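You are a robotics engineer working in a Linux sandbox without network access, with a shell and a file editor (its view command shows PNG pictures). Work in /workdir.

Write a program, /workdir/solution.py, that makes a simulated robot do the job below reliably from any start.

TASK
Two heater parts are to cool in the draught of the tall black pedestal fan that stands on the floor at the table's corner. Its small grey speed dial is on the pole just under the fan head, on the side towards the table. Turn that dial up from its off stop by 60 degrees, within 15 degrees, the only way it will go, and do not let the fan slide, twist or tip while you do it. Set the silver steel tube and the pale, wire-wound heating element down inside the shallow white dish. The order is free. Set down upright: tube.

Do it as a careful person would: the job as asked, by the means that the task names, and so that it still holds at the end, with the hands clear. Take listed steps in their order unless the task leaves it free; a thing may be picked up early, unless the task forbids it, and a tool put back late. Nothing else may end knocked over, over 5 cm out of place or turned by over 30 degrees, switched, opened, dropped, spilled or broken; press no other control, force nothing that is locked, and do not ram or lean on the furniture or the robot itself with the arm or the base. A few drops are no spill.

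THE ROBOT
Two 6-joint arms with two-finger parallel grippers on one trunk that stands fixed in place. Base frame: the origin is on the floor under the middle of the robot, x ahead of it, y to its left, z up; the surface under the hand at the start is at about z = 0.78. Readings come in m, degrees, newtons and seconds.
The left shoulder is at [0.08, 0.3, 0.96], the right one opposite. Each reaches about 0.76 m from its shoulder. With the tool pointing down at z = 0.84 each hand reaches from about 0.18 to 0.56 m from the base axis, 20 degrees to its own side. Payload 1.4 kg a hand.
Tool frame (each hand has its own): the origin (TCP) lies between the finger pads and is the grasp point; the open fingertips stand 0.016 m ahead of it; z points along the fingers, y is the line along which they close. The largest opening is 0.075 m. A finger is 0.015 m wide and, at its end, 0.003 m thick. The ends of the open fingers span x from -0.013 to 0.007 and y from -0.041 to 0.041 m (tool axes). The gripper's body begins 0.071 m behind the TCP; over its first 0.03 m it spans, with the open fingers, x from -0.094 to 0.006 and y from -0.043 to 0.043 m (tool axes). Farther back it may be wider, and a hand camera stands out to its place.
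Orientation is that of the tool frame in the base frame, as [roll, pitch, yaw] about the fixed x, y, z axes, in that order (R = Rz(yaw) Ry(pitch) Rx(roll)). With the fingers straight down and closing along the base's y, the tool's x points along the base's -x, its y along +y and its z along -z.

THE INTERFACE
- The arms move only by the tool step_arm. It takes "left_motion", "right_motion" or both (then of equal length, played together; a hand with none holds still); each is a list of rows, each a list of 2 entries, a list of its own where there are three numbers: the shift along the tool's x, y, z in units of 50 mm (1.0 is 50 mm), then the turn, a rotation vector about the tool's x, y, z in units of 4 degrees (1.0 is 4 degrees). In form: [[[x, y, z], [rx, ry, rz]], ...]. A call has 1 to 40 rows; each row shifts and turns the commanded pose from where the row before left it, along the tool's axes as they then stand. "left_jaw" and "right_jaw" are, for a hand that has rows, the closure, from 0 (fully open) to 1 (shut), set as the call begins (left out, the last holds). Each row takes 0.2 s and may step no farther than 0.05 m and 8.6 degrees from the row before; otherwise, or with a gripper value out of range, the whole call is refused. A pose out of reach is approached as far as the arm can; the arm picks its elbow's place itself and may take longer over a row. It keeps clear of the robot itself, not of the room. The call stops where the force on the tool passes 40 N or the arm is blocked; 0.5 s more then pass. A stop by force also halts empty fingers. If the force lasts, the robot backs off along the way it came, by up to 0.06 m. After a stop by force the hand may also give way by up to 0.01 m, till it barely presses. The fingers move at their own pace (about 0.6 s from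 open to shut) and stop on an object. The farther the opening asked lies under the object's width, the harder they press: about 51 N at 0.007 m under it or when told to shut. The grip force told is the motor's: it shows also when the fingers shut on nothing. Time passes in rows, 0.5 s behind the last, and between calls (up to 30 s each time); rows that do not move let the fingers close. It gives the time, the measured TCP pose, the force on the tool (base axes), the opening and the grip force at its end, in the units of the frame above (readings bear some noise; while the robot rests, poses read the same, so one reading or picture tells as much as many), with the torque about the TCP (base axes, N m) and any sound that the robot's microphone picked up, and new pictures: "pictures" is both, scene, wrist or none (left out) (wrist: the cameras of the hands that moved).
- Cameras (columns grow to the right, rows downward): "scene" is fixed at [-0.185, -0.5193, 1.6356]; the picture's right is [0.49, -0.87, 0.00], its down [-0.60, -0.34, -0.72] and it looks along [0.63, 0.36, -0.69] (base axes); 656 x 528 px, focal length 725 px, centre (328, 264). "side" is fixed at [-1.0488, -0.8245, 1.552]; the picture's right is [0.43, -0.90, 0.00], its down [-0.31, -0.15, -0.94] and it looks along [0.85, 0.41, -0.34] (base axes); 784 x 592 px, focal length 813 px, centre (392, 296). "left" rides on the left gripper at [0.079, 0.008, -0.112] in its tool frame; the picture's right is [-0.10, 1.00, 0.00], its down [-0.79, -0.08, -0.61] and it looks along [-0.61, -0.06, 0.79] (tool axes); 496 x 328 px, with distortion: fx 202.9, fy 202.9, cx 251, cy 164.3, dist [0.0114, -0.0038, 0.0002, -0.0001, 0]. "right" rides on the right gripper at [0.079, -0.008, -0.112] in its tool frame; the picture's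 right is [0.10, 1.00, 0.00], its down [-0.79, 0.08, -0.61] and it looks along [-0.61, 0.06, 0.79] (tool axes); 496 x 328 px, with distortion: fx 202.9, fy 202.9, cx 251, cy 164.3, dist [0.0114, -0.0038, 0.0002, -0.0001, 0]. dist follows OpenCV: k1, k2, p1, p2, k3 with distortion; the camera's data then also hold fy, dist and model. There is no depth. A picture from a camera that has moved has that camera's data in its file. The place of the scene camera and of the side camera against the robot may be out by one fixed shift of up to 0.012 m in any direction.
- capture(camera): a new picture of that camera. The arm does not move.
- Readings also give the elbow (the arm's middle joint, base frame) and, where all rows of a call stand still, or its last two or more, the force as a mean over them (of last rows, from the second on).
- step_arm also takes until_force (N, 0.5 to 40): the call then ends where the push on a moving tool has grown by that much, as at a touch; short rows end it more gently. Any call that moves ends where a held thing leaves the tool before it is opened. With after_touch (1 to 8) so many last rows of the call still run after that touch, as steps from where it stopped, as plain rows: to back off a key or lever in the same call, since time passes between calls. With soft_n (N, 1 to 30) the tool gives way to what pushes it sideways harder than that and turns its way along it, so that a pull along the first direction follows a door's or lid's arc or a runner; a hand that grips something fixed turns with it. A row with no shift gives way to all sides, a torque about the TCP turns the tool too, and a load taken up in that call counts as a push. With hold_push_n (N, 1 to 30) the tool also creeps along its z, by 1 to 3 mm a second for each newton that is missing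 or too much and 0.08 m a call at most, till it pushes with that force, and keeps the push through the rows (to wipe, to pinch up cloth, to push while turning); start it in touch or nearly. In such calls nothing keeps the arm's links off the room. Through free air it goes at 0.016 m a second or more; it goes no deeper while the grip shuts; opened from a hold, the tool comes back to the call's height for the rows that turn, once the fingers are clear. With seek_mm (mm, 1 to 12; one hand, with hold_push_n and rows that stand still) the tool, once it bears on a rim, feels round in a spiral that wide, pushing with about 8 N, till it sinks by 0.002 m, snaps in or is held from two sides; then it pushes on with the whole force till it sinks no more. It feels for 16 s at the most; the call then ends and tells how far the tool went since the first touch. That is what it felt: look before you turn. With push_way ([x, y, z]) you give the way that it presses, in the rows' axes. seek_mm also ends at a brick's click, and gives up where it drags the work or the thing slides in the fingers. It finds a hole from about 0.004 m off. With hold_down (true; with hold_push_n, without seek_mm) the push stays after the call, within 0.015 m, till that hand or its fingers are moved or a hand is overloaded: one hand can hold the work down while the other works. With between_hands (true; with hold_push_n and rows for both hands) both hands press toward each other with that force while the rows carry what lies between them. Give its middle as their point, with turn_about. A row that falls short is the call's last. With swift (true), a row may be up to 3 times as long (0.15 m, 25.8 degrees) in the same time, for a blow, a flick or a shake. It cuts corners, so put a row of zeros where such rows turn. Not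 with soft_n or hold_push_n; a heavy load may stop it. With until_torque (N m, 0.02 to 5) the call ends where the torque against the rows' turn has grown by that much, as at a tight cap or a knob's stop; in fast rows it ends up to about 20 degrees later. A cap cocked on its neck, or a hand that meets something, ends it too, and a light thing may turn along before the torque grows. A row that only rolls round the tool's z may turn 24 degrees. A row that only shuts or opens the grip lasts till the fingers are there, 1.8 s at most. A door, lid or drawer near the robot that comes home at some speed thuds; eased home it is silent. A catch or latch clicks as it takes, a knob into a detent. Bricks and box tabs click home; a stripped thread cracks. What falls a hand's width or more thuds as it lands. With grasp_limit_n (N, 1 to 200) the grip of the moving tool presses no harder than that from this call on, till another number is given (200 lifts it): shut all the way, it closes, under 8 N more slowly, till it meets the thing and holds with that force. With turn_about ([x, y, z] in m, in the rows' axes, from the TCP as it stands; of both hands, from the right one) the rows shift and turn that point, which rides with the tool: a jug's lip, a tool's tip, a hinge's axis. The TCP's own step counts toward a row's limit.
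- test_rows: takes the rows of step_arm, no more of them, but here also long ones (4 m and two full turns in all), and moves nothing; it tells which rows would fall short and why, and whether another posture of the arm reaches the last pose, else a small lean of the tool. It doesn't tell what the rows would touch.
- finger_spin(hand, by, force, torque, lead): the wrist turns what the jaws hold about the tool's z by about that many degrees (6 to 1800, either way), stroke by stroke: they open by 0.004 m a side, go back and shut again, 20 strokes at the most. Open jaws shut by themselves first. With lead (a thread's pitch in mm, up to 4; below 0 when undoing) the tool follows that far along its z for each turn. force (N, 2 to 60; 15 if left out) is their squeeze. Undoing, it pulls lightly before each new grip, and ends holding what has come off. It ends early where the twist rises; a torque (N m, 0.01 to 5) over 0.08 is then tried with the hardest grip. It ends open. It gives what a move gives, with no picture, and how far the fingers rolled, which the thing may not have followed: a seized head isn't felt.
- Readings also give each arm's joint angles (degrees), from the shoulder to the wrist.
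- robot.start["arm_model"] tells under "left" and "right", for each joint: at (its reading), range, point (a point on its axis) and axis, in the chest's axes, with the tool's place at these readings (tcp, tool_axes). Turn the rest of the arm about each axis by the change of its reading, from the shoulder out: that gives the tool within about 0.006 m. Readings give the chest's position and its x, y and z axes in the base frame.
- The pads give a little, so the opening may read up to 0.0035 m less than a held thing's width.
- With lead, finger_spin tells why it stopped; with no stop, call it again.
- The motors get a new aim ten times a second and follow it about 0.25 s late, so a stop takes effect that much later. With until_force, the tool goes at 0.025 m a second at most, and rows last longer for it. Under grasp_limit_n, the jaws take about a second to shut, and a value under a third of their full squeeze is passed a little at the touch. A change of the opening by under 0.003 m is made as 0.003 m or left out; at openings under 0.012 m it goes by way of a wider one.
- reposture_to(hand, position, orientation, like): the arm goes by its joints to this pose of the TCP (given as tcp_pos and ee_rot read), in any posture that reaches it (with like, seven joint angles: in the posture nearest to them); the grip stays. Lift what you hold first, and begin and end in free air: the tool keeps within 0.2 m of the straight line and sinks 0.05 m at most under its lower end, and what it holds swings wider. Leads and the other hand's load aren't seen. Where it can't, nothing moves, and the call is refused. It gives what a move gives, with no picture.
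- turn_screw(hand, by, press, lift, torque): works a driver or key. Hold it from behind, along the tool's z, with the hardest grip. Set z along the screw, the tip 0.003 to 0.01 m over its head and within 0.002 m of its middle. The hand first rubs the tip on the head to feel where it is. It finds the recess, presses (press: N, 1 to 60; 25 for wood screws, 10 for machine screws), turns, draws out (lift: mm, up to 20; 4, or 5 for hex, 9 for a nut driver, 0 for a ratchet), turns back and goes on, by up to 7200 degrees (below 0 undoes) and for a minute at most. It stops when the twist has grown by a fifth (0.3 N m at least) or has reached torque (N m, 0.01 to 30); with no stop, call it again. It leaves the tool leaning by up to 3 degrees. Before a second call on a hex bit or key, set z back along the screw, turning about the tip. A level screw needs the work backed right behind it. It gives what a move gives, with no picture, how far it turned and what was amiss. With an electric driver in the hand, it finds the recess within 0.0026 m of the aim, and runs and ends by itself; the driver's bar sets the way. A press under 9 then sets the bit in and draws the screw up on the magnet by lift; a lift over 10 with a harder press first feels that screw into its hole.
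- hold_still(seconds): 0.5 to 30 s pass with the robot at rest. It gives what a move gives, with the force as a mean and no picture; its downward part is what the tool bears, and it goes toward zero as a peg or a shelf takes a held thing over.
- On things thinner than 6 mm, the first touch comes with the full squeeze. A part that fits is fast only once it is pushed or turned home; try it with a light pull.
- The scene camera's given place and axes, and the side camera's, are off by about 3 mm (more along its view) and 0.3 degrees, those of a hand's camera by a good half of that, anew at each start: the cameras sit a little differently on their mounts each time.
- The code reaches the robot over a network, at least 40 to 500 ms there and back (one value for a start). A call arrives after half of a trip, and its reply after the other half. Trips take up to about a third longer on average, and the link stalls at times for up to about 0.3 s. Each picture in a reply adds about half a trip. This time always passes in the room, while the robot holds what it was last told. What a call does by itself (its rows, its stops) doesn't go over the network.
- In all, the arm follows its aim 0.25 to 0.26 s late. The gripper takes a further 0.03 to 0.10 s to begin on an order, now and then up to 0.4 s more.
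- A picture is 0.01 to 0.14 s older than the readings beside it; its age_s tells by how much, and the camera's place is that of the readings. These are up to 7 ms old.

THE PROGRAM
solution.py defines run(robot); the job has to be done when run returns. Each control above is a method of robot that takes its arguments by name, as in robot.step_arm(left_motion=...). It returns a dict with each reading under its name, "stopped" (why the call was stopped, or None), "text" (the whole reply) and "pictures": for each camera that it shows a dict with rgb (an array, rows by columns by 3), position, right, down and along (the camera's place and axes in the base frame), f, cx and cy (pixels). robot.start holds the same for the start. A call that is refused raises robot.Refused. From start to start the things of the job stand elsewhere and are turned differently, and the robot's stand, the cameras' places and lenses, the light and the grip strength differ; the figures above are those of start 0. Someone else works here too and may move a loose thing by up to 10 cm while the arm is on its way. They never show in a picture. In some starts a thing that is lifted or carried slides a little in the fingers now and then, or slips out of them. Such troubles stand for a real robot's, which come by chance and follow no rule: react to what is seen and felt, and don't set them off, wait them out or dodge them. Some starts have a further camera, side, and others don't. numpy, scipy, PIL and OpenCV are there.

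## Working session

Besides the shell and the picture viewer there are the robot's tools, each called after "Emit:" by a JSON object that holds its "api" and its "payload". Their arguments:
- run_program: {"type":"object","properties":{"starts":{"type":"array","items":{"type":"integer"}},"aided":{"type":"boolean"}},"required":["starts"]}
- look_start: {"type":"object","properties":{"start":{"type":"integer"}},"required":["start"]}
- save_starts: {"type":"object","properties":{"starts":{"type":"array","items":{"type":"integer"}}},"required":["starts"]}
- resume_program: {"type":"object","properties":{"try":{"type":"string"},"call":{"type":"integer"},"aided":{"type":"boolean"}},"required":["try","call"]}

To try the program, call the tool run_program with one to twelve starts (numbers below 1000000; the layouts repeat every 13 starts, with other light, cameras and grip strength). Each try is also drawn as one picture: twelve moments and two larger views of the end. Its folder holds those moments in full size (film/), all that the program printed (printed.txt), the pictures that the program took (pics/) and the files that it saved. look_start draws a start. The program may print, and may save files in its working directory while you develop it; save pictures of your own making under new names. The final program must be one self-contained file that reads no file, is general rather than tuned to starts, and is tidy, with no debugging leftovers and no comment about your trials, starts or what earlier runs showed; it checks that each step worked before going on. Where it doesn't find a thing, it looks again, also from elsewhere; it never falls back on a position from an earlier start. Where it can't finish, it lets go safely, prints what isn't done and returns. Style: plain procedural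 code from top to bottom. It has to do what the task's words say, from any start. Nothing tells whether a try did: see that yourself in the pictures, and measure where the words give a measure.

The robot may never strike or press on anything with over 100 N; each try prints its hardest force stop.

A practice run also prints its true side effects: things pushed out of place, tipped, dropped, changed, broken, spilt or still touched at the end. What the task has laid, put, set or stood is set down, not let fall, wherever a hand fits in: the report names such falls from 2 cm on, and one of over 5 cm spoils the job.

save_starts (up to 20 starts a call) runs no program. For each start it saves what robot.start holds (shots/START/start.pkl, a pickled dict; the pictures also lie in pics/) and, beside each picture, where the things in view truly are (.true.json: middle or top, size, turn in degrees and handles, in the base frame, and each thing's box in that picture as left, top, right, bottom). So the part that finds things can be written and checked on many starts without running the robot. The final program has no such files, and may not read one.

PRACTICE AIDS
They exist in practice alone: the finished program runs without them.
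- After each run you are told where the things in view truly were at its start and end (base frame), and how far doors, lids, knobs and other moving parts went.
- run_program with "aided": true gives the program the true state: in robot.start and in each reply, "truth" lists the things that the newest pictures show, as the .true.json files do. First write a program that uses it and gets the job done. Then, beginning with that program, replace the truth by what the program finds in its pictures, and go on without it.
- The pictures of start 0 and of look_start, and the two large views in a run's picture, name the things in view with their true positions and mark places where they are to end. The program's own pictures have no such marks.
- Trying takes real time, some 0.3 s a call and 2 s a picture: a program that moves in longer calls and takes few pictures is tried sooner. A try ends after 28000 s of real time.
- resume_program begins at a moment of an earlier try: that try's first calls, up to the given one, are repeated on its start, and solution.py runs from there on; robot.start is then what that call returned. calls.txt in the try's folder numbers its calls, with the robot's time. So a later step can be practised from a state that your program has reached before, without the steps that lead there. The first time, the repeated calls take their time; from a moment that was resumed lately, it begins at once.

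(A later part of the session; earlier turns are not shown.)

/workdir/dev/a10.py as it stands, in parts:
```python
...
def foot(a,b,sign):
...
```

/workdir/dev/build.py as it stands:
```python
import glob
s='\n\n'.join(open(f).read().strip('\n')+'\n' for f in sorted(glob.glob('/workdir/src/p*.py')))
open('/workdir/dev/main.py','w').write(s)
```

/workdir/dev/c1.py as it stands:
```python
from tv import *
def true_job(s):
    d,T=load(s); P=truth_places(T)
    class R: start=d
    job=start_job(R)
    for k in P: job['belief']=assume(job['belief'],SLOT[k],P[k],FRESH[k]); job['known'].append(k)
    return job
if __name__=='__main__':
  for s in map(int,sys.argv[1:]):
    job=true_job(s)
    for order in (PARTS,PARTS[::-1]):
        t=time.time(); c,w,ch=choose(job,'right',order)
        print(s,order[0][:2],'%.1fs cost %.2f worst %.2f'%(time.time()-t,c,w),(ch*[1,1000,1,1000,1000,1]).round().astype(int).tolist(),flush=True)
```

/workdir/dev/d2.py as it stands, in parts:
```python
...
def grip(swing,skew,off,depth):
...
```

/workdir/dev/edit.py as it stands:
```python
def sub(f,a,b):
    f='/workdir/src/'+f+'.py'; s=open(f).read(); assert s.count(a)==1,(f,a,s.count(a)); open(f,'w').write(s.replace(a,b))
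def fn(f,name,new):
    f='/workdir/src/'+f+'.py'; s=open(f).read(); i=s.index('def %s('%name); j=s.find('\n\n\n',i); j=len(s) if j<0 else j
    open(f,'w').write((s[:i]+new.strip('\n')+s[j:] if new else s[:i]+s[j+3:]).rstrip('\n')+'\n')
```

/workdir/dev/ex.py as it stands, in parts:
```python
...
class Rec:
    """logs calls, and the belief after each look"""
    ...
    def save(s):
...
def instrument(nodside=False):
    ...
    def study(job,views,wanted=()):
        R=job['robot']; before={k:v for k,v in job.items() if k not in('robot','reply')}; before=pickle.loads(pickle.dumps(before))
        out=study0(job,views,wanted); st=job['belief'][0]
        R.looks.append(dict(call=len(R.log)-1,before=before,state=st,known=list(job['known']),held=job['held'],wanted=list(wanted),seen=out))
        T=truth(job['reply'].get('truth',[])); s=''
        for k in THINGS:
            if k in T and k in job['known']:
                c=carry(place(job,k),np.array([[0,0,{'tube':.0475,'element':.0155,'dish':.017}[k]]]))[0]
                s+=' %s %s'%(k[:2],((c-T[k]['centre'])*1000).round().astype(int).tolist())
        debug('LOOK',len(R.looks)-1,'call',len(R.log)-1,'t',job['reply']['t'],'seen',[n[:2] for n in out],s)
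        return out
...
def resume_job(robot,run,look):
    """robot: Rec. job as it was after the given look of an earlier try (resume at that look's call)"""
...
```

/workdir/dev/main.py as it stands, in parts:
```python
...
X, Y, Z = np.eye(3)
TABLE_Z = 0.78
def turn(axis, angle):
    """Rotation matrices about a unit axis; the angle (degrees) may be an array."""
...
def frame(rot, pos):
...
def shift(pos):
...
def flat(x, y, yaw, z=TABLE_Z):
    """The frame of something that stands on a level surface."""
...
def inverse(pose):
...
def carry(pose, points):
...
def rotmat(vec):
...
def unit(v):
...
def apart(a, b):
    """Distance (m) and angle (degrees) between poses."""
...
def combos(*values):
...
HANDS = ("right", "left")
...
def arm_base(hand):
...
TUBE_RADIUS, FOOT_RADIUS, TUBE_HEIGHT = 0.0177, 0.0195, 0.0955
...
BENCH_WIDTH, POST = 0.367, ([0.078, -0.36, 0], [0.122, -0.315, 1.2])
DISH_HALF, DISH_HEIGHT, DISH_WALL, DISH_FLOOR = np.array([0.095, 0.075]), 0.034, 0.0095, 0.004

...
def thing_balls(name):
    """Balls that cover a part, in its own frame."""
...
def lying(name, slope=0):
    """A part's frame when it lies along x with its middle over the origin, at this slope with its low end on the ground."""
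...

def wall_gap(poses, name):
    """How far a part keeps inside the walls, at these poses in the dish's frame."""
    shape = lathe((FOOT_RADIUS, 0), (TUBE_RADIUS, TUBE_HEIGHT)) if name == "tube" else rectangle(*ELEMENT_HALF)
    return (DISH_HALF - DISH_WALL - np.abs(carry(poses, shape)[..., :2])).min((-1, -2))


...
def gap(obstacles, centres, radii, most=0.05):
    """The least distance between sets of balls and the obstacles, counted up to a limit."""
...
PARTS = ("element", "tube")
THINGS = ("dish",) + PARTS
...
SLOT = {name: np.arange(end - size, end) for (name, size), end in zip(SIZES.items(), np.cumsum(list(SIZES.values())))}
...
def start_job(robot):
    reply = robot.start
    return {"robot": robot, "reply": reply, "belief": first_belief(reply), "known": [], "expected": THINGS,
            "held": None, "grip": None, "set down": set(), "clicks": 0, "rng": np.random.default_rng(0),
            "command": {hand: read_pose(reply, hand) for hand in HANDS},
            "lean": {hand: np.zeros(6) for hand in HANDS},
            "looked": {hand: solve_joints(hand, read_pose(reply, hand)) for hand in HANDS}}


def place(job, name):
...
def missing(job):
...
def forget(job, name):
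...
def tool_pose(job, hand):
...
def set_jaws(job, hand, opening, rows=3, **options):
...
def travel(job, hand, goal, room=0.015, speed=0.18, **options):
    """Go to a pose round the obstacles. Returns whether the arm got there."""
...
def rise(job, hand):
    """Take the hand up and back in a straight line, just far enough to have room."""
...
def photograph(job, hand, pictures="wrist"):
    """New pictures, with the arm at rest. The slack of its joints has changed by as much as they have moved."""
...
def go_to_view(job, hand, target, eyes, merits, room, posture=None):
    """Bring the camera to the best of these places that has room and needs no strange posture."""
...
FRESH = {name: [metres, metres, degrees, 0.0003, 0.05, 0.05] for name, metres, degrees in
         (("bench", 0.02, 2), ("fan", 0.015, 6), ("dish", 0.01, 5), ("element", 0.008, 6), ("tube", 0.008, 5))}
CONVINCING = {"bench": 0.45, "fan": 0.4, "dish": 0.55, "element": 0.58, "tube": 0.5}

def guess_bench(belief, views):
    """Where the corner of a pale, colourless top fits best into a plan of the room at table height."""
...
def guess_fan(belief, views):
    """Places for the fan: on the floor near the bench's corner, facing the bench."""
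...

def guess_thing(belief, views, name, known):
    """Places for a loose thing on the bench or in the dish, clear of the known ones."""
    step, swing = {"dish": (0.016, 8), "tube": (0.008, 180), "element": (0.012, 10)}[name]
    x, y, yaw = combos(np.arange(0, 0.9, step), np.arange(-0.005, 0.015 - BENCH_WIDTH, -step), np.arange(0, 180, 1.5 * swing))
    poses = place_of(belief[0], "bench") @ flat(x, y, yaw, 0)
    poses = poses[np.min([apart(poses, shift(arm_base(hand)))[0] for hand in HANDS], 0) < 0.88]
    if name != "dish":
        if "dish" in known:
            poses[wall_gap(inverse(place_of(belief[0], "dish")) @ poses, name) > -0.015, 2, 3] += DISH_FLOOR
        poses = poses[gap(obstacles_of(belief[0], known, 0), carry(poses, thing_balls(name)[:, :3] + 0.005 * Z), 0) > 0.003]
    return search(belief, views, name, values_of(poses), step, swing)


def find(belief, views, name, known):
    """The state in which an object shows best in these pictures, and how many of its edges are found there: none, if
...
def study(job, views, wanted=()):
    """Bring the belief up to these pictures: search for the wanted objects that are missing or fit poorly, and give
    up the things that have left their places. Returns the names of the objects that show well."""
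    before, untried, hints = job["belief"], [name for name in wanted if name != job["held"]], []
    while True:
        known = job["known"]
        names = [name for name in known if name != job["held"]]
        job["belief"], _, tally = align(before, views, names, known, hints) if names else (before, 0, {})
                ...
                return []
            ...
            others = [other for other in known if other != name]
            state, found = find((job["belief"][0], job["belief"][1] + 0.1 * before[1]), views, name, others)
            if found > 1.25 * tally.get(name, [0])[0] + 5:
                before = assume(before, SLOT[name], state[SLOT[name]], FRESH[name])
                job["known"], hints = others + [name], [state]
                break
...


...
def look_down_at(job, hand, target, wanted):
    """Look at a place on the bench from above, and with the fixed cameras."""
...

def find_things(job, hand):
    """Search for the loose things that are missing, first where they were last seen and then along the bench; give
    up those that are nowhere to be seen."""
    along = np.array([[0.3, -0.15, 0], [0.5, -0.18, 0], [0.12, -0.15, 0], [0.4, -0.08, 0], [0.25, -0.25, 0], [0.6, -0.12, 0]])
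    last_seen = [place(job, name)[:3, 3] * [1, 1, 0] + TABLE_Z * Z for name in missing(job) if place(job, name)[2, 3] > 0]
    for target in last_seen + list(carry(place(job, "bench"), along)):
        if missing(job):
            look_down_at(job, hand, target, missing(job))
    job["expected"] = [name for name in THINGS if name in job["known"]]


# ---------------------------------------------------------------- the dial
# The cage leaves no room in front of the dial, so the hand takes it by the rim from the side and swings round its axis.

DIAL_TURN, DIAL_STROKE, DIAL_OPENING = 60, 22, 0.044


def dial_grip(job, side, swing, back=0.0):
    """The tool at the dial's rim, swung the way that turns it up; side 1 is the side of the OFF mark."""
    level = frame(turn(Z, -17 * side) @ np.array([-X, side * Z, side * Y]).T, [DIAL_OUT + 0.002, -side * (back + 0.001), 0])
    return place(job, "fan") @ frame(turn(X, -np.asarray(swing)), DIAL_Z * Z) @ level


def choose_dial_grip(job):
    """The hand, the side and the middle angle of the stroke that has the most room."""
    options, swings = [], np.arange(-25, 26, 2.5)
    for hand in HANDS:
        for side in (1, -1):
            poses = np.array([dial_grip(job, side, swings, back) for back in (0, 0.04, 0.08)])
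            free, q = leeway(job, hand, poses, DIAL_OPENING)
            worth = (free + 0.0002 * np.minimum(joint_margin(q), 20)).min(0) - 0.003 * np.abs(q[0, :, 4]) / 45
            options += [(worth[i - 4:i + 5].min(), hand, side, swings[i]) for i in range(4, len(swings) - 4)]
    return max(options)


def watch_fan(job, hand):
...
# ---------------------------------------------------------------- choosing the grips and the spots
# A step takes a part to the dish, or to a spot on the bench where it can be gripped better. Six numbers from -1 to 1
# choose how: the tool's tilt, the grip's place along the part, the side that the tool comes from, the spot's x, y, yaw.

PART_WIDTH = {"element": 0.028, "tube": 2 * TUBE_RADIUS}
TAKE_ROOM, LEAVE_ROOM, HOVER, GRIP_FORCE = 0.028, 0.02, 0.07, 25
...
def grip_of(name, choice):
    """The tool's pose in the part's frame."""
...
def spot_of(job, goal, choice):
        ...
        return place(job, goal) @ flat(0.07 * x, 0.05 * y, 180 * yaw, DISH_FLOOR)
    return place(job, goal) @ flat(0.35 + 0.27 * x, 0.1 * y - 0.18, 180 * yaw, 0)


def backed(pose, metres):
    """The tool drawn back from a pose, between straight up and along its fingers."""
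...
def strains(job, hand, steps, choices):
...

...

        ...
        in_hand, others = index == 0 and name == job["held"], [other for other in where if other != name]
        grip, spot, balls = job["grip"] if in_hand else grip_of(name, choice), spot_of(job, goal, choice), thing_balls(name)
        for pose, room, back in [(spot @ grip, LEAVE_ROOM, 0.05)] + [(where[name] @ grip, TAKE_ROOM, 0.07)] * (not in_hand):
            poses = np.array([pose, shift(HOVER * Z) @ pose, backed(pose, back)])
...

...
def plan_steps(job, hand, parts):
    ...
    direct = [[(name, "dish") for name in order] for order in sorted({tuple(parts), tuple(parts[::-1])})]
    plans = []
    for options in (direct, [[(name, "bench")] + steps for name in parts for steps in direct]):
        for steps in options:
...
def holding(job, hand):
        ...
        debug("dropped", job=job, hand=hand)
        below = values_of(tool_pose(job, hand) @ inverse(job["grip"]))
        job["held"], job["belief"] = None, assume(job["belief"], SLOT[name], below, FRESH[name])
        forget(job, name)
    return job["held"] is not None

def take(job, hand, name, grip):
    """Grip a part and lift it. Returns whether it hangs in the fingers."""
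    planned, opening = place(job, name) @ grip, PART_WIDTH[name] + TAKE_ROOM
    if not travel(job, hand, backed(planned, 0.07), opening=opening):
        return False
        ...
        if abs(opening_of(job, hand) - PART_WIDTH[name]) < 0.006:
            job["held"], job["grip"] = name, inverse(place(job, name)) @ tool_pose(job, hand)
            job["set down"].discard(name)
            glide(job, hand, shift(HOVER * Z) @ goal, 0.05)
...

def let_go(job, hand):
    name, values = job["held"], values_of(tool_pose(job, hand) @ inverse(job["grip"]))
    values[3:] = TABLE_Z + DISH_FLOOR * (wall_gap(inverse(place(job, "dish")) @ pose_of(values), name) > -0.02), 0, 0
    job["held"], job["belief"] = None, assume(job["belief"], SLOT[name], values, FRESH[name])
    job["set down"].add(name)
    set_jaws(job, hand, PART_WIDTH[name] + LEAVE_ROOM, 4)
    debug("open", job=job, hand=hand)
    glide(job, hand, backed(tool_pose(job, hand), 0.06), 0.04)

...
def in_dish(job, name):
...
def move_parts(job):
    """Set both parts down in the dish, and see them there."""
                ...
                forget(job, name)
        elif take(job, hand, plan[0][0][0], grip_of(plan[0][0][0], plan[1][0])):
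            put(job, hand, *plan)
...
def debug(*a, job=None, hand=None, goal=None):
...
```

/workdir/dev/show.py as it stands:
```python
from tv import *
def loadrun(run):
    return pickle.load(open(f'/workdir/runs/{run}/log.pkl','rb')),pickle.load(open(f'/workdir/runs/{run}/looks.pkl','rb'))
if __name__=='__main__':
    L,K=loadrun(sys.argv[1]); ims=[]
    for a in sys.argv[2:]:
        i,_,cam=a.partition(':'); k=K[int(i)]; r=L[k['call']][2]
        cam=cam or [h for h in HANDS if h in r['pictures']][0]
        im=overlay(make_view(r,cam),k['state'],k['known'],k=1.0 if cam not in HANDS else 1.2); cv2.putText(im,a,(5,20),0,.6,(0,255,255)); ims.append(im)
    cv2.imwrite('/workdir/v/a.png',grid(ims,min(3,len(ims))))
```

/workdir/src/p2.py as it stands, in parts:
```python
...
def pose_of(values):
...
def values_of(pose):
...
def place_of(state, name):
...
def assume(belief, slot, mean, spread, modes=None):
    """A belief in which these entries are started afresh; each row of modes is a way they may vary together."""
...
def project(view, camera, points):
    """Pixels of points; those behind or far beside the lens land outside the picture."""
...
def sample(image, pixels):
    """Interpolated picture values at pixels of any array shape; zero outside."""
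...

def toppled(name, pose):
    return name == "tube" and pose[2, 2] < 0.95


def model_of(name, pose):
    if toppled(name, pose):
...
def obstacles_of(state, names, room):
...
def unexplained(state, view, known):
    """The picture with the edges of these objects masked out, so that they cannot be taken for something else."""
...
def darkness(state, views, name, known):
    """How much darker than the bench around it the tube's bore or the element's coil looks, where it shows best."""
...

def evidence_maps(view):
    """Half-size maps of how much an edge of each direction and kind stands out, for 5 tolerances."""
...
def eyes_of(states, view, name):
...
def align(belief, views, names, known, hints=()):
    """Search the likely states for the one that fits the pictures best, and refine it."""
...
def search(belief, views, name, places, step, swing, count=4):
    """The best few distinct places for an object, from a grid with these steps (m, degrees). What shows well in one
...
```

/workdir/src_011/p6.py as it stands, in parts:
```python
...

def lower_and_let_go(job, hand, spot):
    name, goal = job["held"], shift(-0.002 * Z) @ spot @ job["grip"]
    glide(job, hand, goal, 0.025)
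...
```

```bash
cd /workdir/dev; cat > e3.py <<'E'
from edit import *
sub('p2','''def toppled(name, pose):
    return name == "tube" and pose[2, 2] < 0.95


''','')
sub('p1','''def wall_gap(poses, name):''','''def toppled(name, poses):
    return name == "tube" and np.all(poses[..., 2, 2] < 0.95)


def wall_gap(poses, name):''')
sub('p1','''DISH_HALF, DISH_HEIGHT,''','''END_FOR_END = frame(turn(Y, 180), TUBE_HEIGHT * Z)
DISH_HALF, DISH_HEIGHT,''')
sub('p2','''def evidence_maps(view):''','''def groove_depth(state, view, top):
    """How clearly the tube's streaks break off and come back just before an end, as they do at the bead round its foot."""
    eye = (END_FOR_END if top else np.eye(4)) @ eyes_of(state, view, "tube")
    along, around = np.arange(-0.006, 0.025, 0.0005), np.degrees(np.arctan2(eye[1, 3], eye[0, 3])) + np.arange(-65, 66, 5)
    pixels = project(view, eye, turn(Z, around) @ X * TUBE_RADIUS + along[:, None, None] * Z)
    if eye[2, 3] < 0 or sample(view["free"], pixels).mean() < 0.9:
        return 0
    grey = np.exp(sample(view["image"], pixels).mean(-1))
    grey -= grey.mean(1, keepdims=True)
    streaks = grey[along > 0.012].mean(0)
    like = np.clip(grey @ streaks / (streaks @ streaks + 1), 0, 1)
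    banks = np.minimum(np.maximum.accumulate(like), np.maximum.accumulate(like[::-1])[::-1])
    return (banks - like)[along < 0.012].max()


def evidence_maps(view):''')
sub('p3','"set down": set(),','"set down": set(), "fallen": set(),')
sub('p3b','''CONVINCING = {''','''LEANING = [0.008, 0.008, 6, 0.004, 4, 4]
CONVINCING = {''')
fn('p3b','guess_thing','''def bench_spots(state, step, swing):
    """A grid of frames over the part of the bench that is within reach."""
    x, y, yaw = combos(np.arange(0, 0.9, step), np.arange(-0.005, 0.015 - BENCH_WIDTH, -step), np.arange(0, 180, 1.5 * swing))
    spots = place_of(state, "bench") @ flat(x, y, yaw, 0)
    return spots[np.min([apart(spots, shift(arm_base(hand)))[0] for hand in HANDS], 0) < 0.88]


def resting(state, name, poses, known):
    """A part's poses, raised where it is on the floor of the dish, and how far its middle line keeps from the things."""
    line = carry(poses, thing_balls(name)[:, :3])
    if "dish" in known:
        lowest = carry(inverse(place_of(state, "dish")), line[np.arange(len(line)), line[..., 2].argmin(1)])
        poses = shift(DISH_FLOOR * Z * np.all(np.abs(lowest[:, :2]) < DISH_HALF, 1, keepdims=True)) @ poses
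    return poses, gap(obstacles_of(state, known, 0)[1:], line + 0.003 * Z, 0)


def guess_thing(belief, views, name, known):
    """Places for a loose thing on the bench or in the dish, clear of the known ones."""
    step, swing = {"dish": (0.016, 8), "tube": (0.008, 180), "element": (0.012, 10)}[name]
    poses = bench_spots(belief[0], step, swing)
    if name != "dish":
        poses, room = resting(belief[0], name, poses, known)
        poses = poses[room > 0.003]
    return search(belief, views, name, values_of(poses), step, swing)


def guess_fallen(belief, views, name, known):
    """Places for a part that lies or leans on something. A tube keeps the top end that it was last thought to have."""
    spots, guesses = bench_spots(belief[0], 0.012, 10), []
    beside = spots[resting(belief[0], name, spots @ lying(name), known)[1] < 0.02]
    leaning = (beside[:, None] @ lying(name, np.r_[-62:-11:10, 12:63:10])).reshape(-1, 4, 4)
    for poses, most in ((spots @ lying(name), 1), (leaning, 0.024)):
        poses, room = resting(belief[0], name, poses, known)
        guesses += search(belief, views, name, values_of(poses[(room > 0.01) & (room < most)]), 0.012, 10)
    poses = pose_of(np.array(guesses))
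    if name == "tube":
        poses[poses[:, :3, 2] @ place_of(belief[0], name)[:3, 2] < 0] @= END_FOR_END
    return list(values_of(poses))


def spread_of(name, values):
    """The doubt about a place that has just been guessed."""
    return LEANING if np.any(np.abs(np.sin(np.radians(2 * values[4:]))) > 0.15) else FRESH[name]
''')
fn('p3b','find','''def find(belief, views, name, known, fallen):
    """The state in which an object shows best in these pictures, and how many of its edges are found there: none, if
    it is not convincing."""
    if name in THINGS:
        views = [unexplained(belief[0], view, [other for other in known if other != "fan"]) for view in views]
        guesses = guess_thing(belief, views, name, known) + (guess_fallen(belief, views, name, known) if fallen else [])
    else:
        guesses = guess_fan(belief, views) if name == "fan" else guess_bench(belief, views)
    if belief[0][SLOT[name]].any():
        guesses.append(belief[0][SLOT[name]])
    fits = [align(assume(belief, SLOT[name], guess, spread_of(name, guess)), views, [name], known + [name]) for guess in guesses]
    for (state, _), score, tally in sorted(fits, key=lambda fit: -fit[1]):
        (found, visible), on_side = tally[name], toppled(name, place_of(state, name))
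        dark = darkness(state, views, name, known) if name in PARTS and not on_side else 1
        debug("find", name, state[SLOT[name]], round(score), tally[name].round(), round(float(dark), 2), [round(f[1]) for f in fits])
        if found > max(25, (CONVINCING[name] - 0.05 * on_side) * visible) and dark > 0.45:
            return state, found
    return belief[0], 0
''')
sub('p3b','views, name, others)\n','views, name, others, name in job["fallen"])\n')
sub('p3b','before = assume(before, SLOT[name], state[SLOT[name]], FRESH[name])','before = assume(before, SLOT[name], state[SLOT[name]], spread_of(name, state[SLOT[name]]))')
fn('p3b','find_things','''def find_things(job, hand):
    """Search for the loose things that are missing, first where they were last seen and then along the bench; give
    up those that are nowhere to be seen. A part that is not soon found again may have fallen over."""
    along = np.array([[0.3, -0.15, 0], [0.5, -0.18, 0], [0.12, -0.15, 0], [0.4, -0.08, 0], [0.25, -0.25, 0], [0.6, -0.12, 0]])
    last_seen = [place(job, name)[:3, 3] * [1, 1, 0] + TABLE_Z * Z for name in missing(job) if place(job, name)[2, 3] > 0]
    for count, target in enumerate(2 * last_seen + list(carry(place(job, "bench"), along))):
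        if count > 2:
            job["fallen"] |= set(missing(job)) & set(PARTS)
        if missing(job):
            look_down_at(job, hand, target, missing(job))
    job["expected"] = [name for name in THINGS if name in job["known"]]


def examine_tube(job, hand):
    """Look closely at the toppled tube, from its ends and from above, to fix its place and tell its foot from its top."""
    evidence = 0
    for _ in range(3):
        pose, views = place(job, "tube"), []
        middle, offsets = carry(pose, TUBE_HEIGHT / 2 * Z[None]), job["rng"].uniform(-0.2, 0.2, (30000, 3))
        for lean in (0.8, -0.8, 0.1, -0.1):
            misses = np.linalg.norm(offsets - 0.165 * unit(pose[:3, 1] + lean * pose[:3, 2]), axis=1)
            rise(job, hand)
            if go_to_view(job, hand, middle, middle + offsets[misses < 0.14], -40 * misses[misses < 0.14], 0.025):
                views += photograph(job, hand)
        forget(job, "tube")
        study(job, views or photograph(job, hand), ["tube"])
        if "tube" not in job["known"] or not toppled("tube", place(job, "tube")):
            return
        evidence += sum(groove_depth(job["belief"][0], view, False) - groove_depth(job["belief"][0], view, True) for view in views)
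        debug("grooves", [[round(float(groove_depth(job["belief"][0], view, top)), 2) for top in (False, True)] for view in views])
        if abs(evidence) > 0.25:
            break
    values = values_of(place(job, "tube") @ (END_FOR_END if evidence < 0 else np.eye(4)))
    job["belief"] = assume(job["belief"], SLOT["tube"], values, np.multiply(spread_of("tube", values), 0.25))
''')
fn('p5','grip_of','''def grip_of(name, pose, choice):
    """The tool's pose in the frame of a part that stands or lies like this."""
    tilt, along, side = 70 * choice[..., 0], choice[..., 1:2], 180 * choice[..., 2]
    if name == "element":
        return frame(turn(Z, 180 * np.round(side / 180)) @ turn(Y, 180 - tilt), 0.03 * along * X + 0.022 * Z)
    point = (0.064 + 0.018 * along) * Z
    if toppled(name, pose):
        way = np.where(side < 0, -1, 1)
        tilt, side, point = way * (68 + tilt / 2), -90 * way, point + 0.004 * Y
    return frame(turn(Z, side) @ turn(Y, 180 - tilt), point)
''')
sub('p5','''    return place(job, goal) @ flat(0.35 + 0.27 * x, 0.1 * y - 0.18, 180 * yaw, 0)''','''    spot = place(job, "bench") @ flat(0.35 + 0.27 * x, 0.1 * y - 0.18, 180 * yaw, 0)
    return spot @ lying("tube") if goal == "side" else spot''')
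sub('p5','''        grip, spot, balls = job["grip"] if in_hand else grip_of(name, choice), spot_of(job, goal, choice), thing_balls(name)
''','''        grip = job["grip"] if in_hand else grip_of(name, where[name], choice)
        spot, balls = spot_of(job, goal, choice), thing_balls(name)
''')
sub('p5','''    plans = []
    for options in (direct, [[(name, "bench")] + steps for name in parts for steps in direct]):''','''    stages = [(name, "bench") for name in parts] + [(name, "side") for name in parts if toppled(name, place(job, name))]
    plans = []
    for options in (direct, [[stage] + steps for stage in stages for steps in direct]):''')
sub('p5','''# A step takes a part to the dish, or to a spot on the bench where it can be gripped better. Six numbers from -1 to 1
# choose how: the tool's tilt, the grip's place along the part, the side that the tool comes from, the spot's x, y, yaw.''','''# A step takes a part to the dish, or to a spot on the bench where it can be gripped better (a toppled tube may be laid
# on its side there). Six numbers from -1 to 1 choose how: the tool's tilt, the grip's place along the part, the side
# that the tool comes from, and the spot's x, y and yaw.''')
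sub('p6','''        below = values_of(tool_pose(job, hand) @ inverse(job["grip"]))
        job["held"], job["belief"] = None, assume(job["belief"], SLOT[name], below, FRESH[name])
''','''        below = np.r_[tool_pose(job, hand)[:2, 3], 0, TABLE_Z, 0, 0]
        job["held"], job["belief"] = None, assume(job["belief"], SLOT[name], below, FRESH[name])
        job["fallen"].add(name)
''')
sub('p6','''def take(job, hand, name, grip):''','''def squared(name, grip):
    """The grip as it is once the jaws have centred the part and lined it up with themselves."""
    closing = unit(grip[:3, 1] * ([1, 1, 0] if name == "tube" else Y))
    return frame(rotmat(np.cross(grip[:3, 1], closing)) @ grip[:3, :3], grip[:3, 3] - closing * (closing @ grip[:3, 3]))


def take(job, hand, name, choice):''')
sub('p6','''    planned, opening = place(job, name) @ grip, PART_WIDTH[name] + TAKE_ROOM
    if not travel(job, hand, backed(planned, 0.07), opening=opening):''','''    grip = grip_of(name, place(job, name), choice)
    planned, opening = place(job, name) @ grip, PART_WIDTH[name] + TAKE_ROOM
    set_jaws(job, hand, opening)
    if not travel(job, hand, backed(planned, 0.07)):''')
sub('p6','name, inverse(place(job, name)) @ tool_pose(job, hand)\n','name, squared(name, inverse(place(job, name)) @ tool_pose(job, hand))\n')
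sub('p6','''def let_go(job, hand):
    name, values = job["held"], values_of(tool_pose(job, hand) @ inverse(job["grip"]))
    values[3:] = TABLE_Z + DISH_FLOOR * (wall_gap(inverse(place(job, "dish")) @ pose_of(values), name) > -0.02), 0, 0
''','''def let_go(job, hand, spot):
    name, values = job["held"], np.r_[values_of(tool_pose(job, hand) @ inverse(job["grip"]))[:3], values_of(spot)[3:]]
''')
sub('p6','''    job["set down"].add(name)
''','''    job["set down"].add(name)
    if spot[2, 2] > 0.99:
        job["fallen"].discard(name)
''')
sub('p6','        let_go(job, hand)\n','        let_go(job, hand, spot)\n')
sub('p6','''        if missing(job):
            continue
''','''        if "tube" in job["known"] and toppled("tube", place(job, "tube")) and not missing(job):
            examine_tube(job, hand)
        if missing(job):
            continue
''')
sub('p6','grip_of(plan[0][0][0], plan[1][0])','plan[1][0]')
E
python e3.py; python build.py; python -c "
import numpy as np; print(np.__version__)
from tv import *
for n in PARTS:
  for s in (0,30,-30): print(n,s,values_of(lying(n,s)),values_of(lying(n,s)@END_FOR_END), spread_of(n,values_of(lying(n,s))))
"
cat > /workdir/solution.py <<'E'
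import sys; sys.path.insert(0,'/workdir/dev')
from ex import *
def run(robot):
    robot=Rec(robot); instrument(); job,k=resume_job(robot,'012_start10',12)
    try:
        job['fallen']={'tube'}; job['belief']=assume(job['belief'],SLOT['tube'],[.57,-.327,0,.78,0,0],FRESH['tube'])
        move_parts(job); print([in_dish(job,n) for n in PARTS])
    except Exception: traceback.print_exc(file=sys.stdout)
    finally: robot.save()
E
sed -i 's/c=carry(place(job,k),np.array(\[\[0,0,{/c=carry(place(job,k),np.array([[0,0,{/' ex.py
```

```text
2.3.5
element 0 [ 0.  0.  0.  0. -0.  0.] [  0.      0.    180.      0.096   0.    180.   ] [0.008, 0.008, 6, 0.0003, 0.05, 0.05]
element 30 [-0.008  0.     0.     0.025 30.     0.   ] [  0.04    0.    180.      0.108 -30.    180.   ] [0.008, 0.008, 6, 0.004, 4, 4]
element -30 [  0.008   0.      0.      0.025 -30.      0.   ] [ -0.04    0.    180.      0.108  30.    180.   ] [0.008, 0.008, 6, 0.004, 4, 4]
tube 0 [-0.048  0.    90.     0.019 -0.    90.   ] [  0.048  -0.    -90.      0.02    0.     90.   ] [0.008, 0.008, 5, 0.0003, 0.05, 0.05]
tube 30 [ -0.041   0.     90.      0.065   0.    120.   ] [  0.041  -0.    -90.      0.017  -0.     60.   ] [0.008, 0.008, 6, 0.004, 4, 4]
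tube -30 [-0.041  0.    90.     0.017 -0.    60.   ] [  0.041  -0.    -90.      0.065   0.    120.   ] [0.008, 0.008, 6, 0.004, 4, 4]
```

Emit:
{"api": "resume_program", "payload": {"try": "012_start10", "call": 39, "aided": true}}

```text
start 10: the program ran to its end; ended at 562 s after 120 calls; force stops 0; side effects: tube sample tipped; tube sample was dropped, not set down; sample heater tube was let fall 10 cm into its place; picture: runs/014_start10/film.png
truly, at the start (base frame, m): second line fan speed dial middle [0.623, 0.16, 0.955], turned to 0.0 degrees (shut 0.0, open 180.0); returned heating element middle [0.348, -0.253, 0.795], turned 82.0 degrees; counting dish top [0.553, -0.425, 0.784], turned 8.0 degrees; sample heater tube middle [0.517, -0.268, 0.827], turned -56.0 degrees; counting dish middle [0.553, -0.425, 0.797], turned 8.0 degrees
truly, at the end (base frame, m): second line fan speed dial middle [0.623, 0.16, 0.955], turned to 0.0 degrees (shut 0.0, open 180.0); returned heating element middle [0.539, -0.428, 0.799], turned -38.0 degrees; counting dish top [0.553, -0.425, 0.784], turned 8.0 degrees; sample heater tube middle [0.631, -0.291, 0.799], turned -80.0 degrees; counting dish middle [0.553, -0.425, 0.797], turned 8.0 degrees; second line fan rotor middle [0.7, 0.027, 1.17], turned to -0.0 degrees (shut 0.0, open 360.0)
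truly, parts that move: second line fan speed dial turns from 0 (shut) to 180 (open) degrees: 0 at the start, 0 to 0 on the way, 0 at the end; second line fan rotor turns from 0 (shut) to 360 (open) degrees: -0 at the start, -0 to -0 on the way, -0 at the end; second line fan head turns from -12 (shut) to 16 (open) degrees: 0.1 at the start, 0.1 to 0.1 on the way, 0.1 at the end
[np.True_, np.False_]
```

```bash
cd /workdir; cut -c1-220 runs/014_start10/debug.txt | head -90
```

```text
tally {'bench': [107.0, 111.0], 'fan': [163.0, 198.0], 'dish': [115.0, 128.0], 'element': [68.0, 83.0]}
find tube [  0.583  -0.301 100.581   0.8    -0.002  89.931] 14 [35. 65.] 1.0 [-5, -5, -13, -5, 14, 14, 6, 0, 1, -3, 2, -1, -8]
tally {'bench': [107.0, 111.0], 'fan': [163.0, 199.0], 'dish': [115.0, 128.0], 'element': [67.0, 82.0], 'tube': [38.0, 69.0]}
LOOK 0 call 3 t 146.4 seen ['be', 'fa', 'di', 'el', 'tu']  di [0, 0, 0] el [0, 0, 0] tu [-1, -1, 1]
tally {'bench': [94.0, 99.0], 'fan': [157.0, 187.0], 'dish': [135.0, 158.0], 'element': [50.0, 70.0], 'tube': [80.0, 121.0]}
find tube [  0.584  -0.3   100.107   0.8    -0.002  89.935] 44 [ 80. 121.] 1.0 [-1, -1, -16, -16, 13, 43, 11, 42, 2, 1, -12, 4, 44]
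LOOK 1 call 5 t 155.1 seen ['be', 'fa', 'di', 'el', 'tu']  di [0, -1, 0] el [0, 0, 0] tu [0, -1, 1]
tally {'bench': [68.0, 82.0], 'fan': [49.0, 65.0], 'dish': [37.0, 67.0], 'element': [22.0, 44.0]}
find tube [  0.583  -0.301 100.205   0.8    -0.007  89.929] 18 [ 99. 250.] 1.0 [-31, -23, -2, -8, 17, 18, 14, 14, -11, 4, 3, -8, 13]
find tube [ 0.583 -0.301 99.887  0.8   -0.007 89.928] 17 [ 98. 251.] 1.0 [-31, -23, -2, -8, 17, 18, 14, 14, -11, 4, 3, -8, 13]
find tube [  0.583  -0.301 100.212   0.8    -0.025  89.932] 14 [ 98. 250.] 1.0 [-31, -23, -2, -8, 17, 18, 14, 14, -11, 4, 3, -8, 13]
find tube [  0.583  -0.302 100.627   0.8    -0.007  89.929] 14 [ 95. 251.] 1.0 [-31, -23, -2, -8, 17, 18, 14, 14, -11, 4, 3, -8, 13]
find tube [ 0.584 -0.3   99.836  0.8   -0.002 89.933] 13 [ 90. 250.] 1.0 [-31, -23, -2, -8, 17, 18, 14, 14, -11, 4, 3, -8, 13]
find tube [  0.583  -0.331 100.776   0.798   0.703  81.86 ] 4 [ 59. 168.] 1.0 [-31, -23, -2, -8, 17, 18, 14, 14, -11, 4, 3, -8, 13]
find tube [  0.591  -0.329 101.125   0.797   1.549  69.711] 3 [ 54. 161.] 1.0 [-31, -23, -2, -8, 17, 18, 14, 14, -11, 4, 3, -8, 13]
find tube [ 0.527 -0.194 81.645  0.781 -0.066  0.023] -2 [24. 52.] 1.23 [-31, -23, -2, -8, 17, 18, 14, 14, -11, 4, 3, -8, 13]
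find tube [  0.539  -0.357  91.108   0.832   0.206 115.93 ] -8 [31. 87.] 1.0 [-31, -23, -2, -8, 17, 18, 14, 14, -11, 4, 3, -8, 13]
find tube [  0.849  -0.226 103.96    0.781  -0.066   0.025] -8 [14. 73.] 1.01 [-31, -23, -2, -8, 17, 18, 14, 14, -11, 4, 3, -8, 13]
find tube [  0.585  -0.33  100.952   0.798  -0.869  77.457] -11 [ 43. 177.] 1.0 [-31, -23, -2, -8, 17, 18, 14, 14, -11, 4, 3, -8, 13]
find tube [  0.626  -0.317 120.454   0.781  -0.061   0.026] -23 [ 63. 282.] -0.05 [-31, -23, -2, -8, 17, 18, 14, 14, -11, 4, 3, -8, 13]
find tube [ 0.633 -0.317 14.058  0.781 -0.066  0.024] -31 [ 52. 268.] -0.05 [-31, -23, -2, -8, 17, 18, 14, 14, -11, 4, 3, -8, 13]
LOOK 2 call 16 t 184.8 seen ['be', 'fa', 'di', 'el']  di [0, -1, 0] el [0, -1, 0]
tally {'bench': [101.0, 103.0], 'fan': [168.0, 200.0], 'dish': [98.0, 115.0], 'element': [63.0, 73.0]}
find tube [  0.584  -0.301 101.171   0.8    -0.002  89.935] 49 [ 90. 132.] 1.0 [-4, -2, -6, -4, 24, 14, 28, 28, 5, 3, 1, -13, 49]
tally {'bench': [101.0, 103.0], 'fan': [169.0, 200.0], 'dish': [97.0, 115.0], 'element': [63.0, 73.0], 'tube': [86.0, 131.0]}
LOOK 3 call 19 t 201.1 seen ['be', 'fa', 'di', 'el', 'tu']  di [-1, 0, 0] el [0, 1, 0] tu [0, -2, 1]
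tally {'bench': [63.0, 67.0], 'fan': [158.0, 187.0], 'dish': [216.0, 245.0], 'element': [112.0, 138.0], 'tube': [49.0, 65.0]}
LOOK 4 call 21 t 210.6 seen ['be', 'fa', 'di', 'el', 'tu']  di [0, 0, 0] el [0, 1, 0] tu [0, -1, 1]
tally {'bench': [48.0, 52.0], 'fan': [3.0, 4.0], 'dish': [91.0, 155.0], 'element': [39.0, 75.0]}
find tube [  0.584  -0.3   100.173   0.8    -0.003  89.939] 26 [104. 244.] 1.0 [-50, -27, -37, -42, 13, 3, 17, 14, -4, -7, -18, -24, 26]
find tube [ 0.584 -0.289 99.281  0.8    0.    89.927] 17 [ 90. 239.] 1.0 [-50, -27, -37, -42, 13, 3, 17, 14, -4, -7, -18, -24, 26]
find tube [ 0.584 -0.289 99.453  0.8   -0.019 89.931] 14 [ 89. 237.] 1.0 [-50, -27, -37, -42, 13, 3, 17, 14, -4, -7, -18, -24, 26]
find tube [ 0.584 -0.29  99.53   0.8    0.    89.927] 13 [ 88. 238.] 1.0 [-50, -27, -37, -42, 13, 3, 17, 14, -4, -7, -18, -24, 26]
find tube [  0.585  -0.29  100.344   0.8     0.     89.929] 3 [ 79. 239.] 1.0 [-50, -27, -37, -42, 13, 3, 17, 14, -4, -7, -18, -24, 26]
find tube [ 0.549 -0.334 97.982  0.82   0.9   98.783] -4 [ 54. 189.] 1.0 [-50, -27, -37, -42, 13, 3, 17, 14, -4, -7, -18, -24, 26]
find tube [  0.571  -0.333  99.711   0.86   -0.282 132.278] -7 [ 53. 196.] 1.0 [-50, -27, -37, -42, 13, 3, 17, 14, -4, -7, -18, -24, 26]
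find tube [  0.552  -0.331  93.179   0.846  -0.794 121.499] -18 [ 35. 167.] 1.0 [-50, -27, -37, -42, 13, 3, 17, 14, -4, -7, -18, -24, 26]
find tube [  0.586  -0.334 112.498   0.791  -0.377  41.454] -24 [ 40. 204.] 1.0 [-50, -27, -37, -42, 13, 3, 17, 14, -4, -7, -18, -24, 26]
find tube [   0.616   -0.288 -169.978    0.781   -0.071    0.018] -27 [ 45. 221.] 0.38 [-50, -27, -37, -42, 13, 3, 17, 14, -4, -7, -18, -24, 26]
find tube [ 0.601 -0.296 42.472  0.781 -0.073  0.016] -37 [ 56. 297.] -0.28 [-50, -27, -37, -42, 13, 3, 17, 14, -4, -7, -18, -24, 26]
find tube [  0.611  -0.28  137.818   0.781  -0.071   0.019] -42 [ 36. 261.] 0.08 [-50, -27, -37, -42, 13, 3, 17, 14, -4, -7, -18, -24, 26]
find tube [ 0.604 -0.273 -7.5    0.781 -0.072  0.015] -50 [ 35. 280.] 0.96 [-50, -27, -37, -42, 13, 3, 17, 14, -4, -7, -18, -24, 26]
LOOK 5 call 30 t 228.9 seen ['be', 'di', 'el']  di [0, 0, 0] el [0, 1, 0]
tally {'bench': [106.0, 108.0], 'fan': [168.0, 201.0], 'dish': [105.0, 118.0], 'element': [69.0, 78.0]}
find tube [  0.584  -0.3   100.578   0.8    -0.002  89.939] 46 [ 84. 125.] 1.0 [-6, -5, -17, -14, 13, 21, 29, 31, 3, 6, 3, 2, 46]
tally {'bench': [106.0, 108.0], 'fan': [168.0, 201.0], 'dish': [105.0, 118.0], 'element': [69.0, 78.0], 'tube': [84.0, 125.0]}
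LOOK 6 call 33 t 245.3 seen ['be', 'fa', 'di', 'el', 'tu']  di [0, 0, 0] el [0, 1, 0] tu [0, -1, 1]
tally {'bench': [57.0, 58.0], 'fan': [158.0, 187.0], 'dish': [155.0, 184.0], 'element': [97.0, 129.0], 'tube': [56.0, 79.0]}
LOOK 7 call 35 t 254.2 seen ['be', 'fa', 'di', 'el', 'tu']  di [0, 0, 0] el [0, 1, 0] tu [0, 0, 1]
tally {'bench': [99.0, 102.0], 'fan': [23.0, 44.0], 'dish': [42.0, 61.0], 'element': [57.0, 107.0]}
find tube [  0.583  -0.3   100.762   0.8    -0.002  89.942] 13 [ 94. 250.] 1.0 [-20, -20, -20, -21, 12, 8, 12, 9, 6, 3, -15, -17, 13]
find tube [  0.583  -0.3   101.017   0.8     0.001  89.928] 12 [ 95. 249.] 1.0 [-20, -20, -20, -21, 12, 8, 12, 9, 6, 3, -15, -17, 13]
find tube [ 0.585 -0.297 98.252  0.8    0.001 89.927] 12 [ 92. 251.] 1.0 [-20, -20, -20, -21, 12, 8, 12, 9, 6, 3, -15, -17, 13]
find tube [ 0.583 -0.298 99.295  0.8    0.001 89.927] 9 [ 92. 250.] 1.0 [-20, -20, -20, -21, 12, 8, 12, 9, 6, 3, -15, -17, 13]
find tube [ 0.584 -0.298 99.204  0.8    0.    89.926] 8 [ 89. 250.] 1.0 [-20, -20, -20, -21, 12, 8, 12, 9, 6, 3, -15, -17, 13]
find tube [ 0.591 -0.327 99.457  0.798 -0.548 76.551] 6 [ 67. 201.] 1.0 [-20, -20, -20, -21, 12, 8, 12, 9, 6, 3, -15, -17, 13]
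find tube [  0.588  -0.327 100.108   0.797  -3.559  76.598] 3 [ 68. 208.] 1.0 [-20, -20, -20, -21, 12, 8, 12, 9, 6, 3, -15, -17, 13]
find tube [  0.541  -0.327  91.731   0.814  -0.17  103.1  ] -15 [ 44. 188.] 1.0 [-20, -20, -20, -21, 12, 8, 12, 9, 6, 3, -15, -17, 13]
find tube [  0.542  -0.327  91.857   0.814  -0.124 103.318] -17 [ 43. 186.] 1.0 [-20, -20, -20, -21, 12, 8, 12, 9, 6, 3, -15, -17, 13]
find tube [  0.833  -0.222 111.186   0.781  -0.073   0.019] -20 [ 26. 153.] 1.22 [-20, -20, -20, -21, 12, 8, 12, 9, 6, 3, -15, -17, 13]
find tube [ 0.866 -0.207 98.957  0.781 -0.072  0.018] -20 [ 24. 138.] 1.66 [-20, -20, -20, -21, 12, 8, 12, 9, 6, 3, -15, -17, 13]
find tube [ 0.837 -0.222 49.461  0.781 -0.073  0.02 ] -20 [ 25. 150.] 1.22 [-20, -20, -20, -21, 12, 8, 12, 9, 6, 3, -15, -17, 13]
find tube [  0.83   -0.222 154.245   0.781  -0.072   0.018] -21 [ 25. 151.] 1.22 [-20, -20, -20, -21, 12, 8, 12, 9, 6, 3, -15, -17, 13]
LOOK 8 call 47 t 286.1 seen ['be', 'fa', 'di', 'el']  di [0, 0, 0] el [0, 0, 0]
tally {'bench': [106.0, 108.0], 'fan': [190.0, 224.0], 'dish': [106.0, 116.0], 'element': [47.0, 54.0]}
find tube [  0.584  -0.3   100.067   0.8    -0.002  89.942] 52 [ 92. 131.] 1.0 [-7, -2, -4, -10, 14, 20, 32, 17, 9, 9, 7, 7, 52]
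tally {'bench': [106.0, 108.0], 'fan': [190.0, 224.0], 'dish': [106.0, 116.0], 'element': [46.0, 53.0], 'tube': [92.0, 130.0]}
LOOK 9 call 50 t 301.6 seen ['be', 'fa', 'di', 'el', 'tu']  di [0, 0, 0] el [0, 1, 0] tu [0, -1, 1]
tally {'bench': [72.0, 73.0], 'fan': [158.0, 187.0], 'dish': [149.0, 180.0], 'element': [101.0, 123.0], 'tube': [63.0, 91.0]}
LOOK 10 call 52 t 310.6 seen ['be', 'fa', 'di', 'el', 'tu']  di [0, 0, 0] el [0, 1, 0] tu [0, -1, 1]
tally {'bench': [72.0, 105.0], 'fan': [33.0, 46.0], 'dish': [40.0, 80.0], 'element': [0.0, 0.0]}
find tube [  0.585  -0.3   100.185   0.8     0.002  89.939] 39 [119. 244.] 1.0 [-51, -47, -47, -46, 39, 39, 39, 24, 15, 12, -10, -11, 39]
tally {'bench': [78.0, 105.0], 'fan': [33.0, 46.0], 'dish': [40.0, 81.0], 'element': [0.0, 0.0], 'tube': [115.0, 242.0]}
LOOK 11 call 62 t 334.3 seen ['be', 'fa', 'di', 'tu']  di [0, 0, 0] el [0, 1, 0] tu [0, 0, 1]
grooves [[0.33, 0.02], [0.0, 0.01], [0.78, 0.02], [0.34, 0.01]]
plan [('tube', 'dish')] 63.3 2.9 [[0.79, -0.36, -0.83, 1.0, 1.0, 0.05]]
plan [('tube', 'bench'), ('tube', 'dish')] 41.23 2.67 [[1.0, -1.0, 0.49, -1.0, 1.0, 0.06], [0.48, 0.44, -0.49, 0.66, 0.52, 0.16]]
plan [('tube', 'side'), ('tube', 'dish')] 21.47 2.67 [[1.0, -1.0, 0.41, -0.87, 0.96, -0.5], [-0.07, 0.35, 0.14, 0.65, 0.52, 0.2]]
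tally {'bench': [107.0, 112.0], 'fan': [161.0, 195.0], 'dish': [93.0, 109.0], 'element': [25.0, 30.0]}
find tube [  0.584  -0.3   100.358   0.8     0.002  89.945] 15 [33. 60.] 1.0 [-4, -3, -5, -7, 13, 12, 10, -3, 2, 4, 0, 4, 15]
tally {'bench': [107.0, 112.0], 'fan': [161.0, 196.0], 'dish': [94.0, 109.0], 'element': [26.0, 31.0], 'tube': [33.0, 60.0]}
LOOK 12 call 65 t 359.9 seen ['be', 'fa', 'di', 'el', 'tu']  di [0, 0, 0] el [0, 1, 0] tu [-1, -1, 1]
tally {'bench': [79.0, 84.0], 'fan': [156.0, 186.0], 'dish': [127.0, 146.0], 'element': [64.0, 92.0], 'tube': [16.0, 26.0]}
LOOK 13 call 67 t 369.4 seen ['be', 'fa', 'di', 'el', 'tu']  di [0, -1, 0] el [0, 0, 0] tu [0, 0, 1]
tally {'bench': [80.0, 114.0], 'fan': [77.0, 115.0], 'dish': [33.0, 68.0], 'element': [26.0, 60.0]}
find tube [  0.583  -0.301 100.663   0.8     0.006  89.935] 19 [ 91. 235.] 1.0 [-7, -7, -22, -23, 19, 18, 19, 7, -4, -4, -2, -13, 17]
find tube [  0.583  -0.302 100.857   0.8     0.006  89.935] 19 [ 91. 235.] 1.0 [-7, -7, -22, -23, 19, 18, 19, 7, -4, -4, -2, -13, 17]
find tube [  0.584  -0.301 100.49    0.8     0.006  89.937] 18 [ 90. 236.] 1.0 [-7, -7, -22, -23, 19, 18, 19, 7, -4, -4, -2, -13, 17]
find tube [  0.584  -0.301 100.396   0.8     0.002  89.948] 17 [ 89. 236.] 1.0 [-7, -7, -22, -23, 19, 18, 19, 7, -4, -4, -2, -13, 17]
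find tube [  0.584  -0.302 100.49    0.8     0.006  89.937] 7 [ 90. 235.] 1.0 [-7, -7, -22, -23, 19, 18, 19, 7, -4, -4, -2, -13, 17]
```

```bash
cd /workdir/dev; cat c2.py; cat c3.py
```

```text
from c1 import *
main.debug=lambda *a,**k: print('   ',' '.join(x[:2]+'>'+y[:2] for x,y in a[1]),*a[2:4],flush=True)
for s in map(int,sys.argv[1:]):
    job=true_job(s); t=time.time(); r=plan_steps(job,'right',PARTS)
    print(s,'%.0fs'%(time.time()-t),r and ([x[:2]+'>'+y[:2] for x,y in r[0]],(r[1]*[70,30,180,70,50,180]).round().astype(int).tolist()),flush=True)
from show import *
def labels(job,steps):
    L=[]
    for i,(n,g) in enumerate(steps):
        others=[o for o in job['known'] if o!=n]
        for st in ['put']+['take']*(not(i==0 and n==job['held'])):
            L+=[f'{i}{n[:2]}.{st}.{x}' for x in ['reach','body']+others]
        L+=[f'{i}{n[:2]}.apart.{o}' for o in others if o in THINGS and o!=g]+[f'{i}wall',f'{i}along']
    return L
def job_at(run,i):
    L,K=loadrun(run); k=K[i]; job=dict(k['before']); job['reply']=L[k['call']][2]; job['belief']=(k['state'],job['belief'][1]); job['known']=k['known']
    class R: start=L[0][2]
    job['robot']=R; return job
if __name__=='__main__':
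    job=job_at('010_start5',3); print(job['belief'][0][SLOT['right']][:15])
    for steps in ([('element','bench'),('element','dish'),('tube','dish')],[('element','bench'),('tube','dish'),('element','dish')],[('element','bench'),('element','dish')]):
        for rounds in (50,150):
            c,w,ch=choose(job,'right',steps,rounds=rounds); S=strains(job,'right',steps,ch[None])[0]
            print('cost %.2f'%c,(ch*[70,30,180,70,50,180]).round().astype(int).tolist(),' '.join('%s %.2f'%(l,v) for l,v in zip(labels(job,steps),S) if v>.6),flush=True)
```

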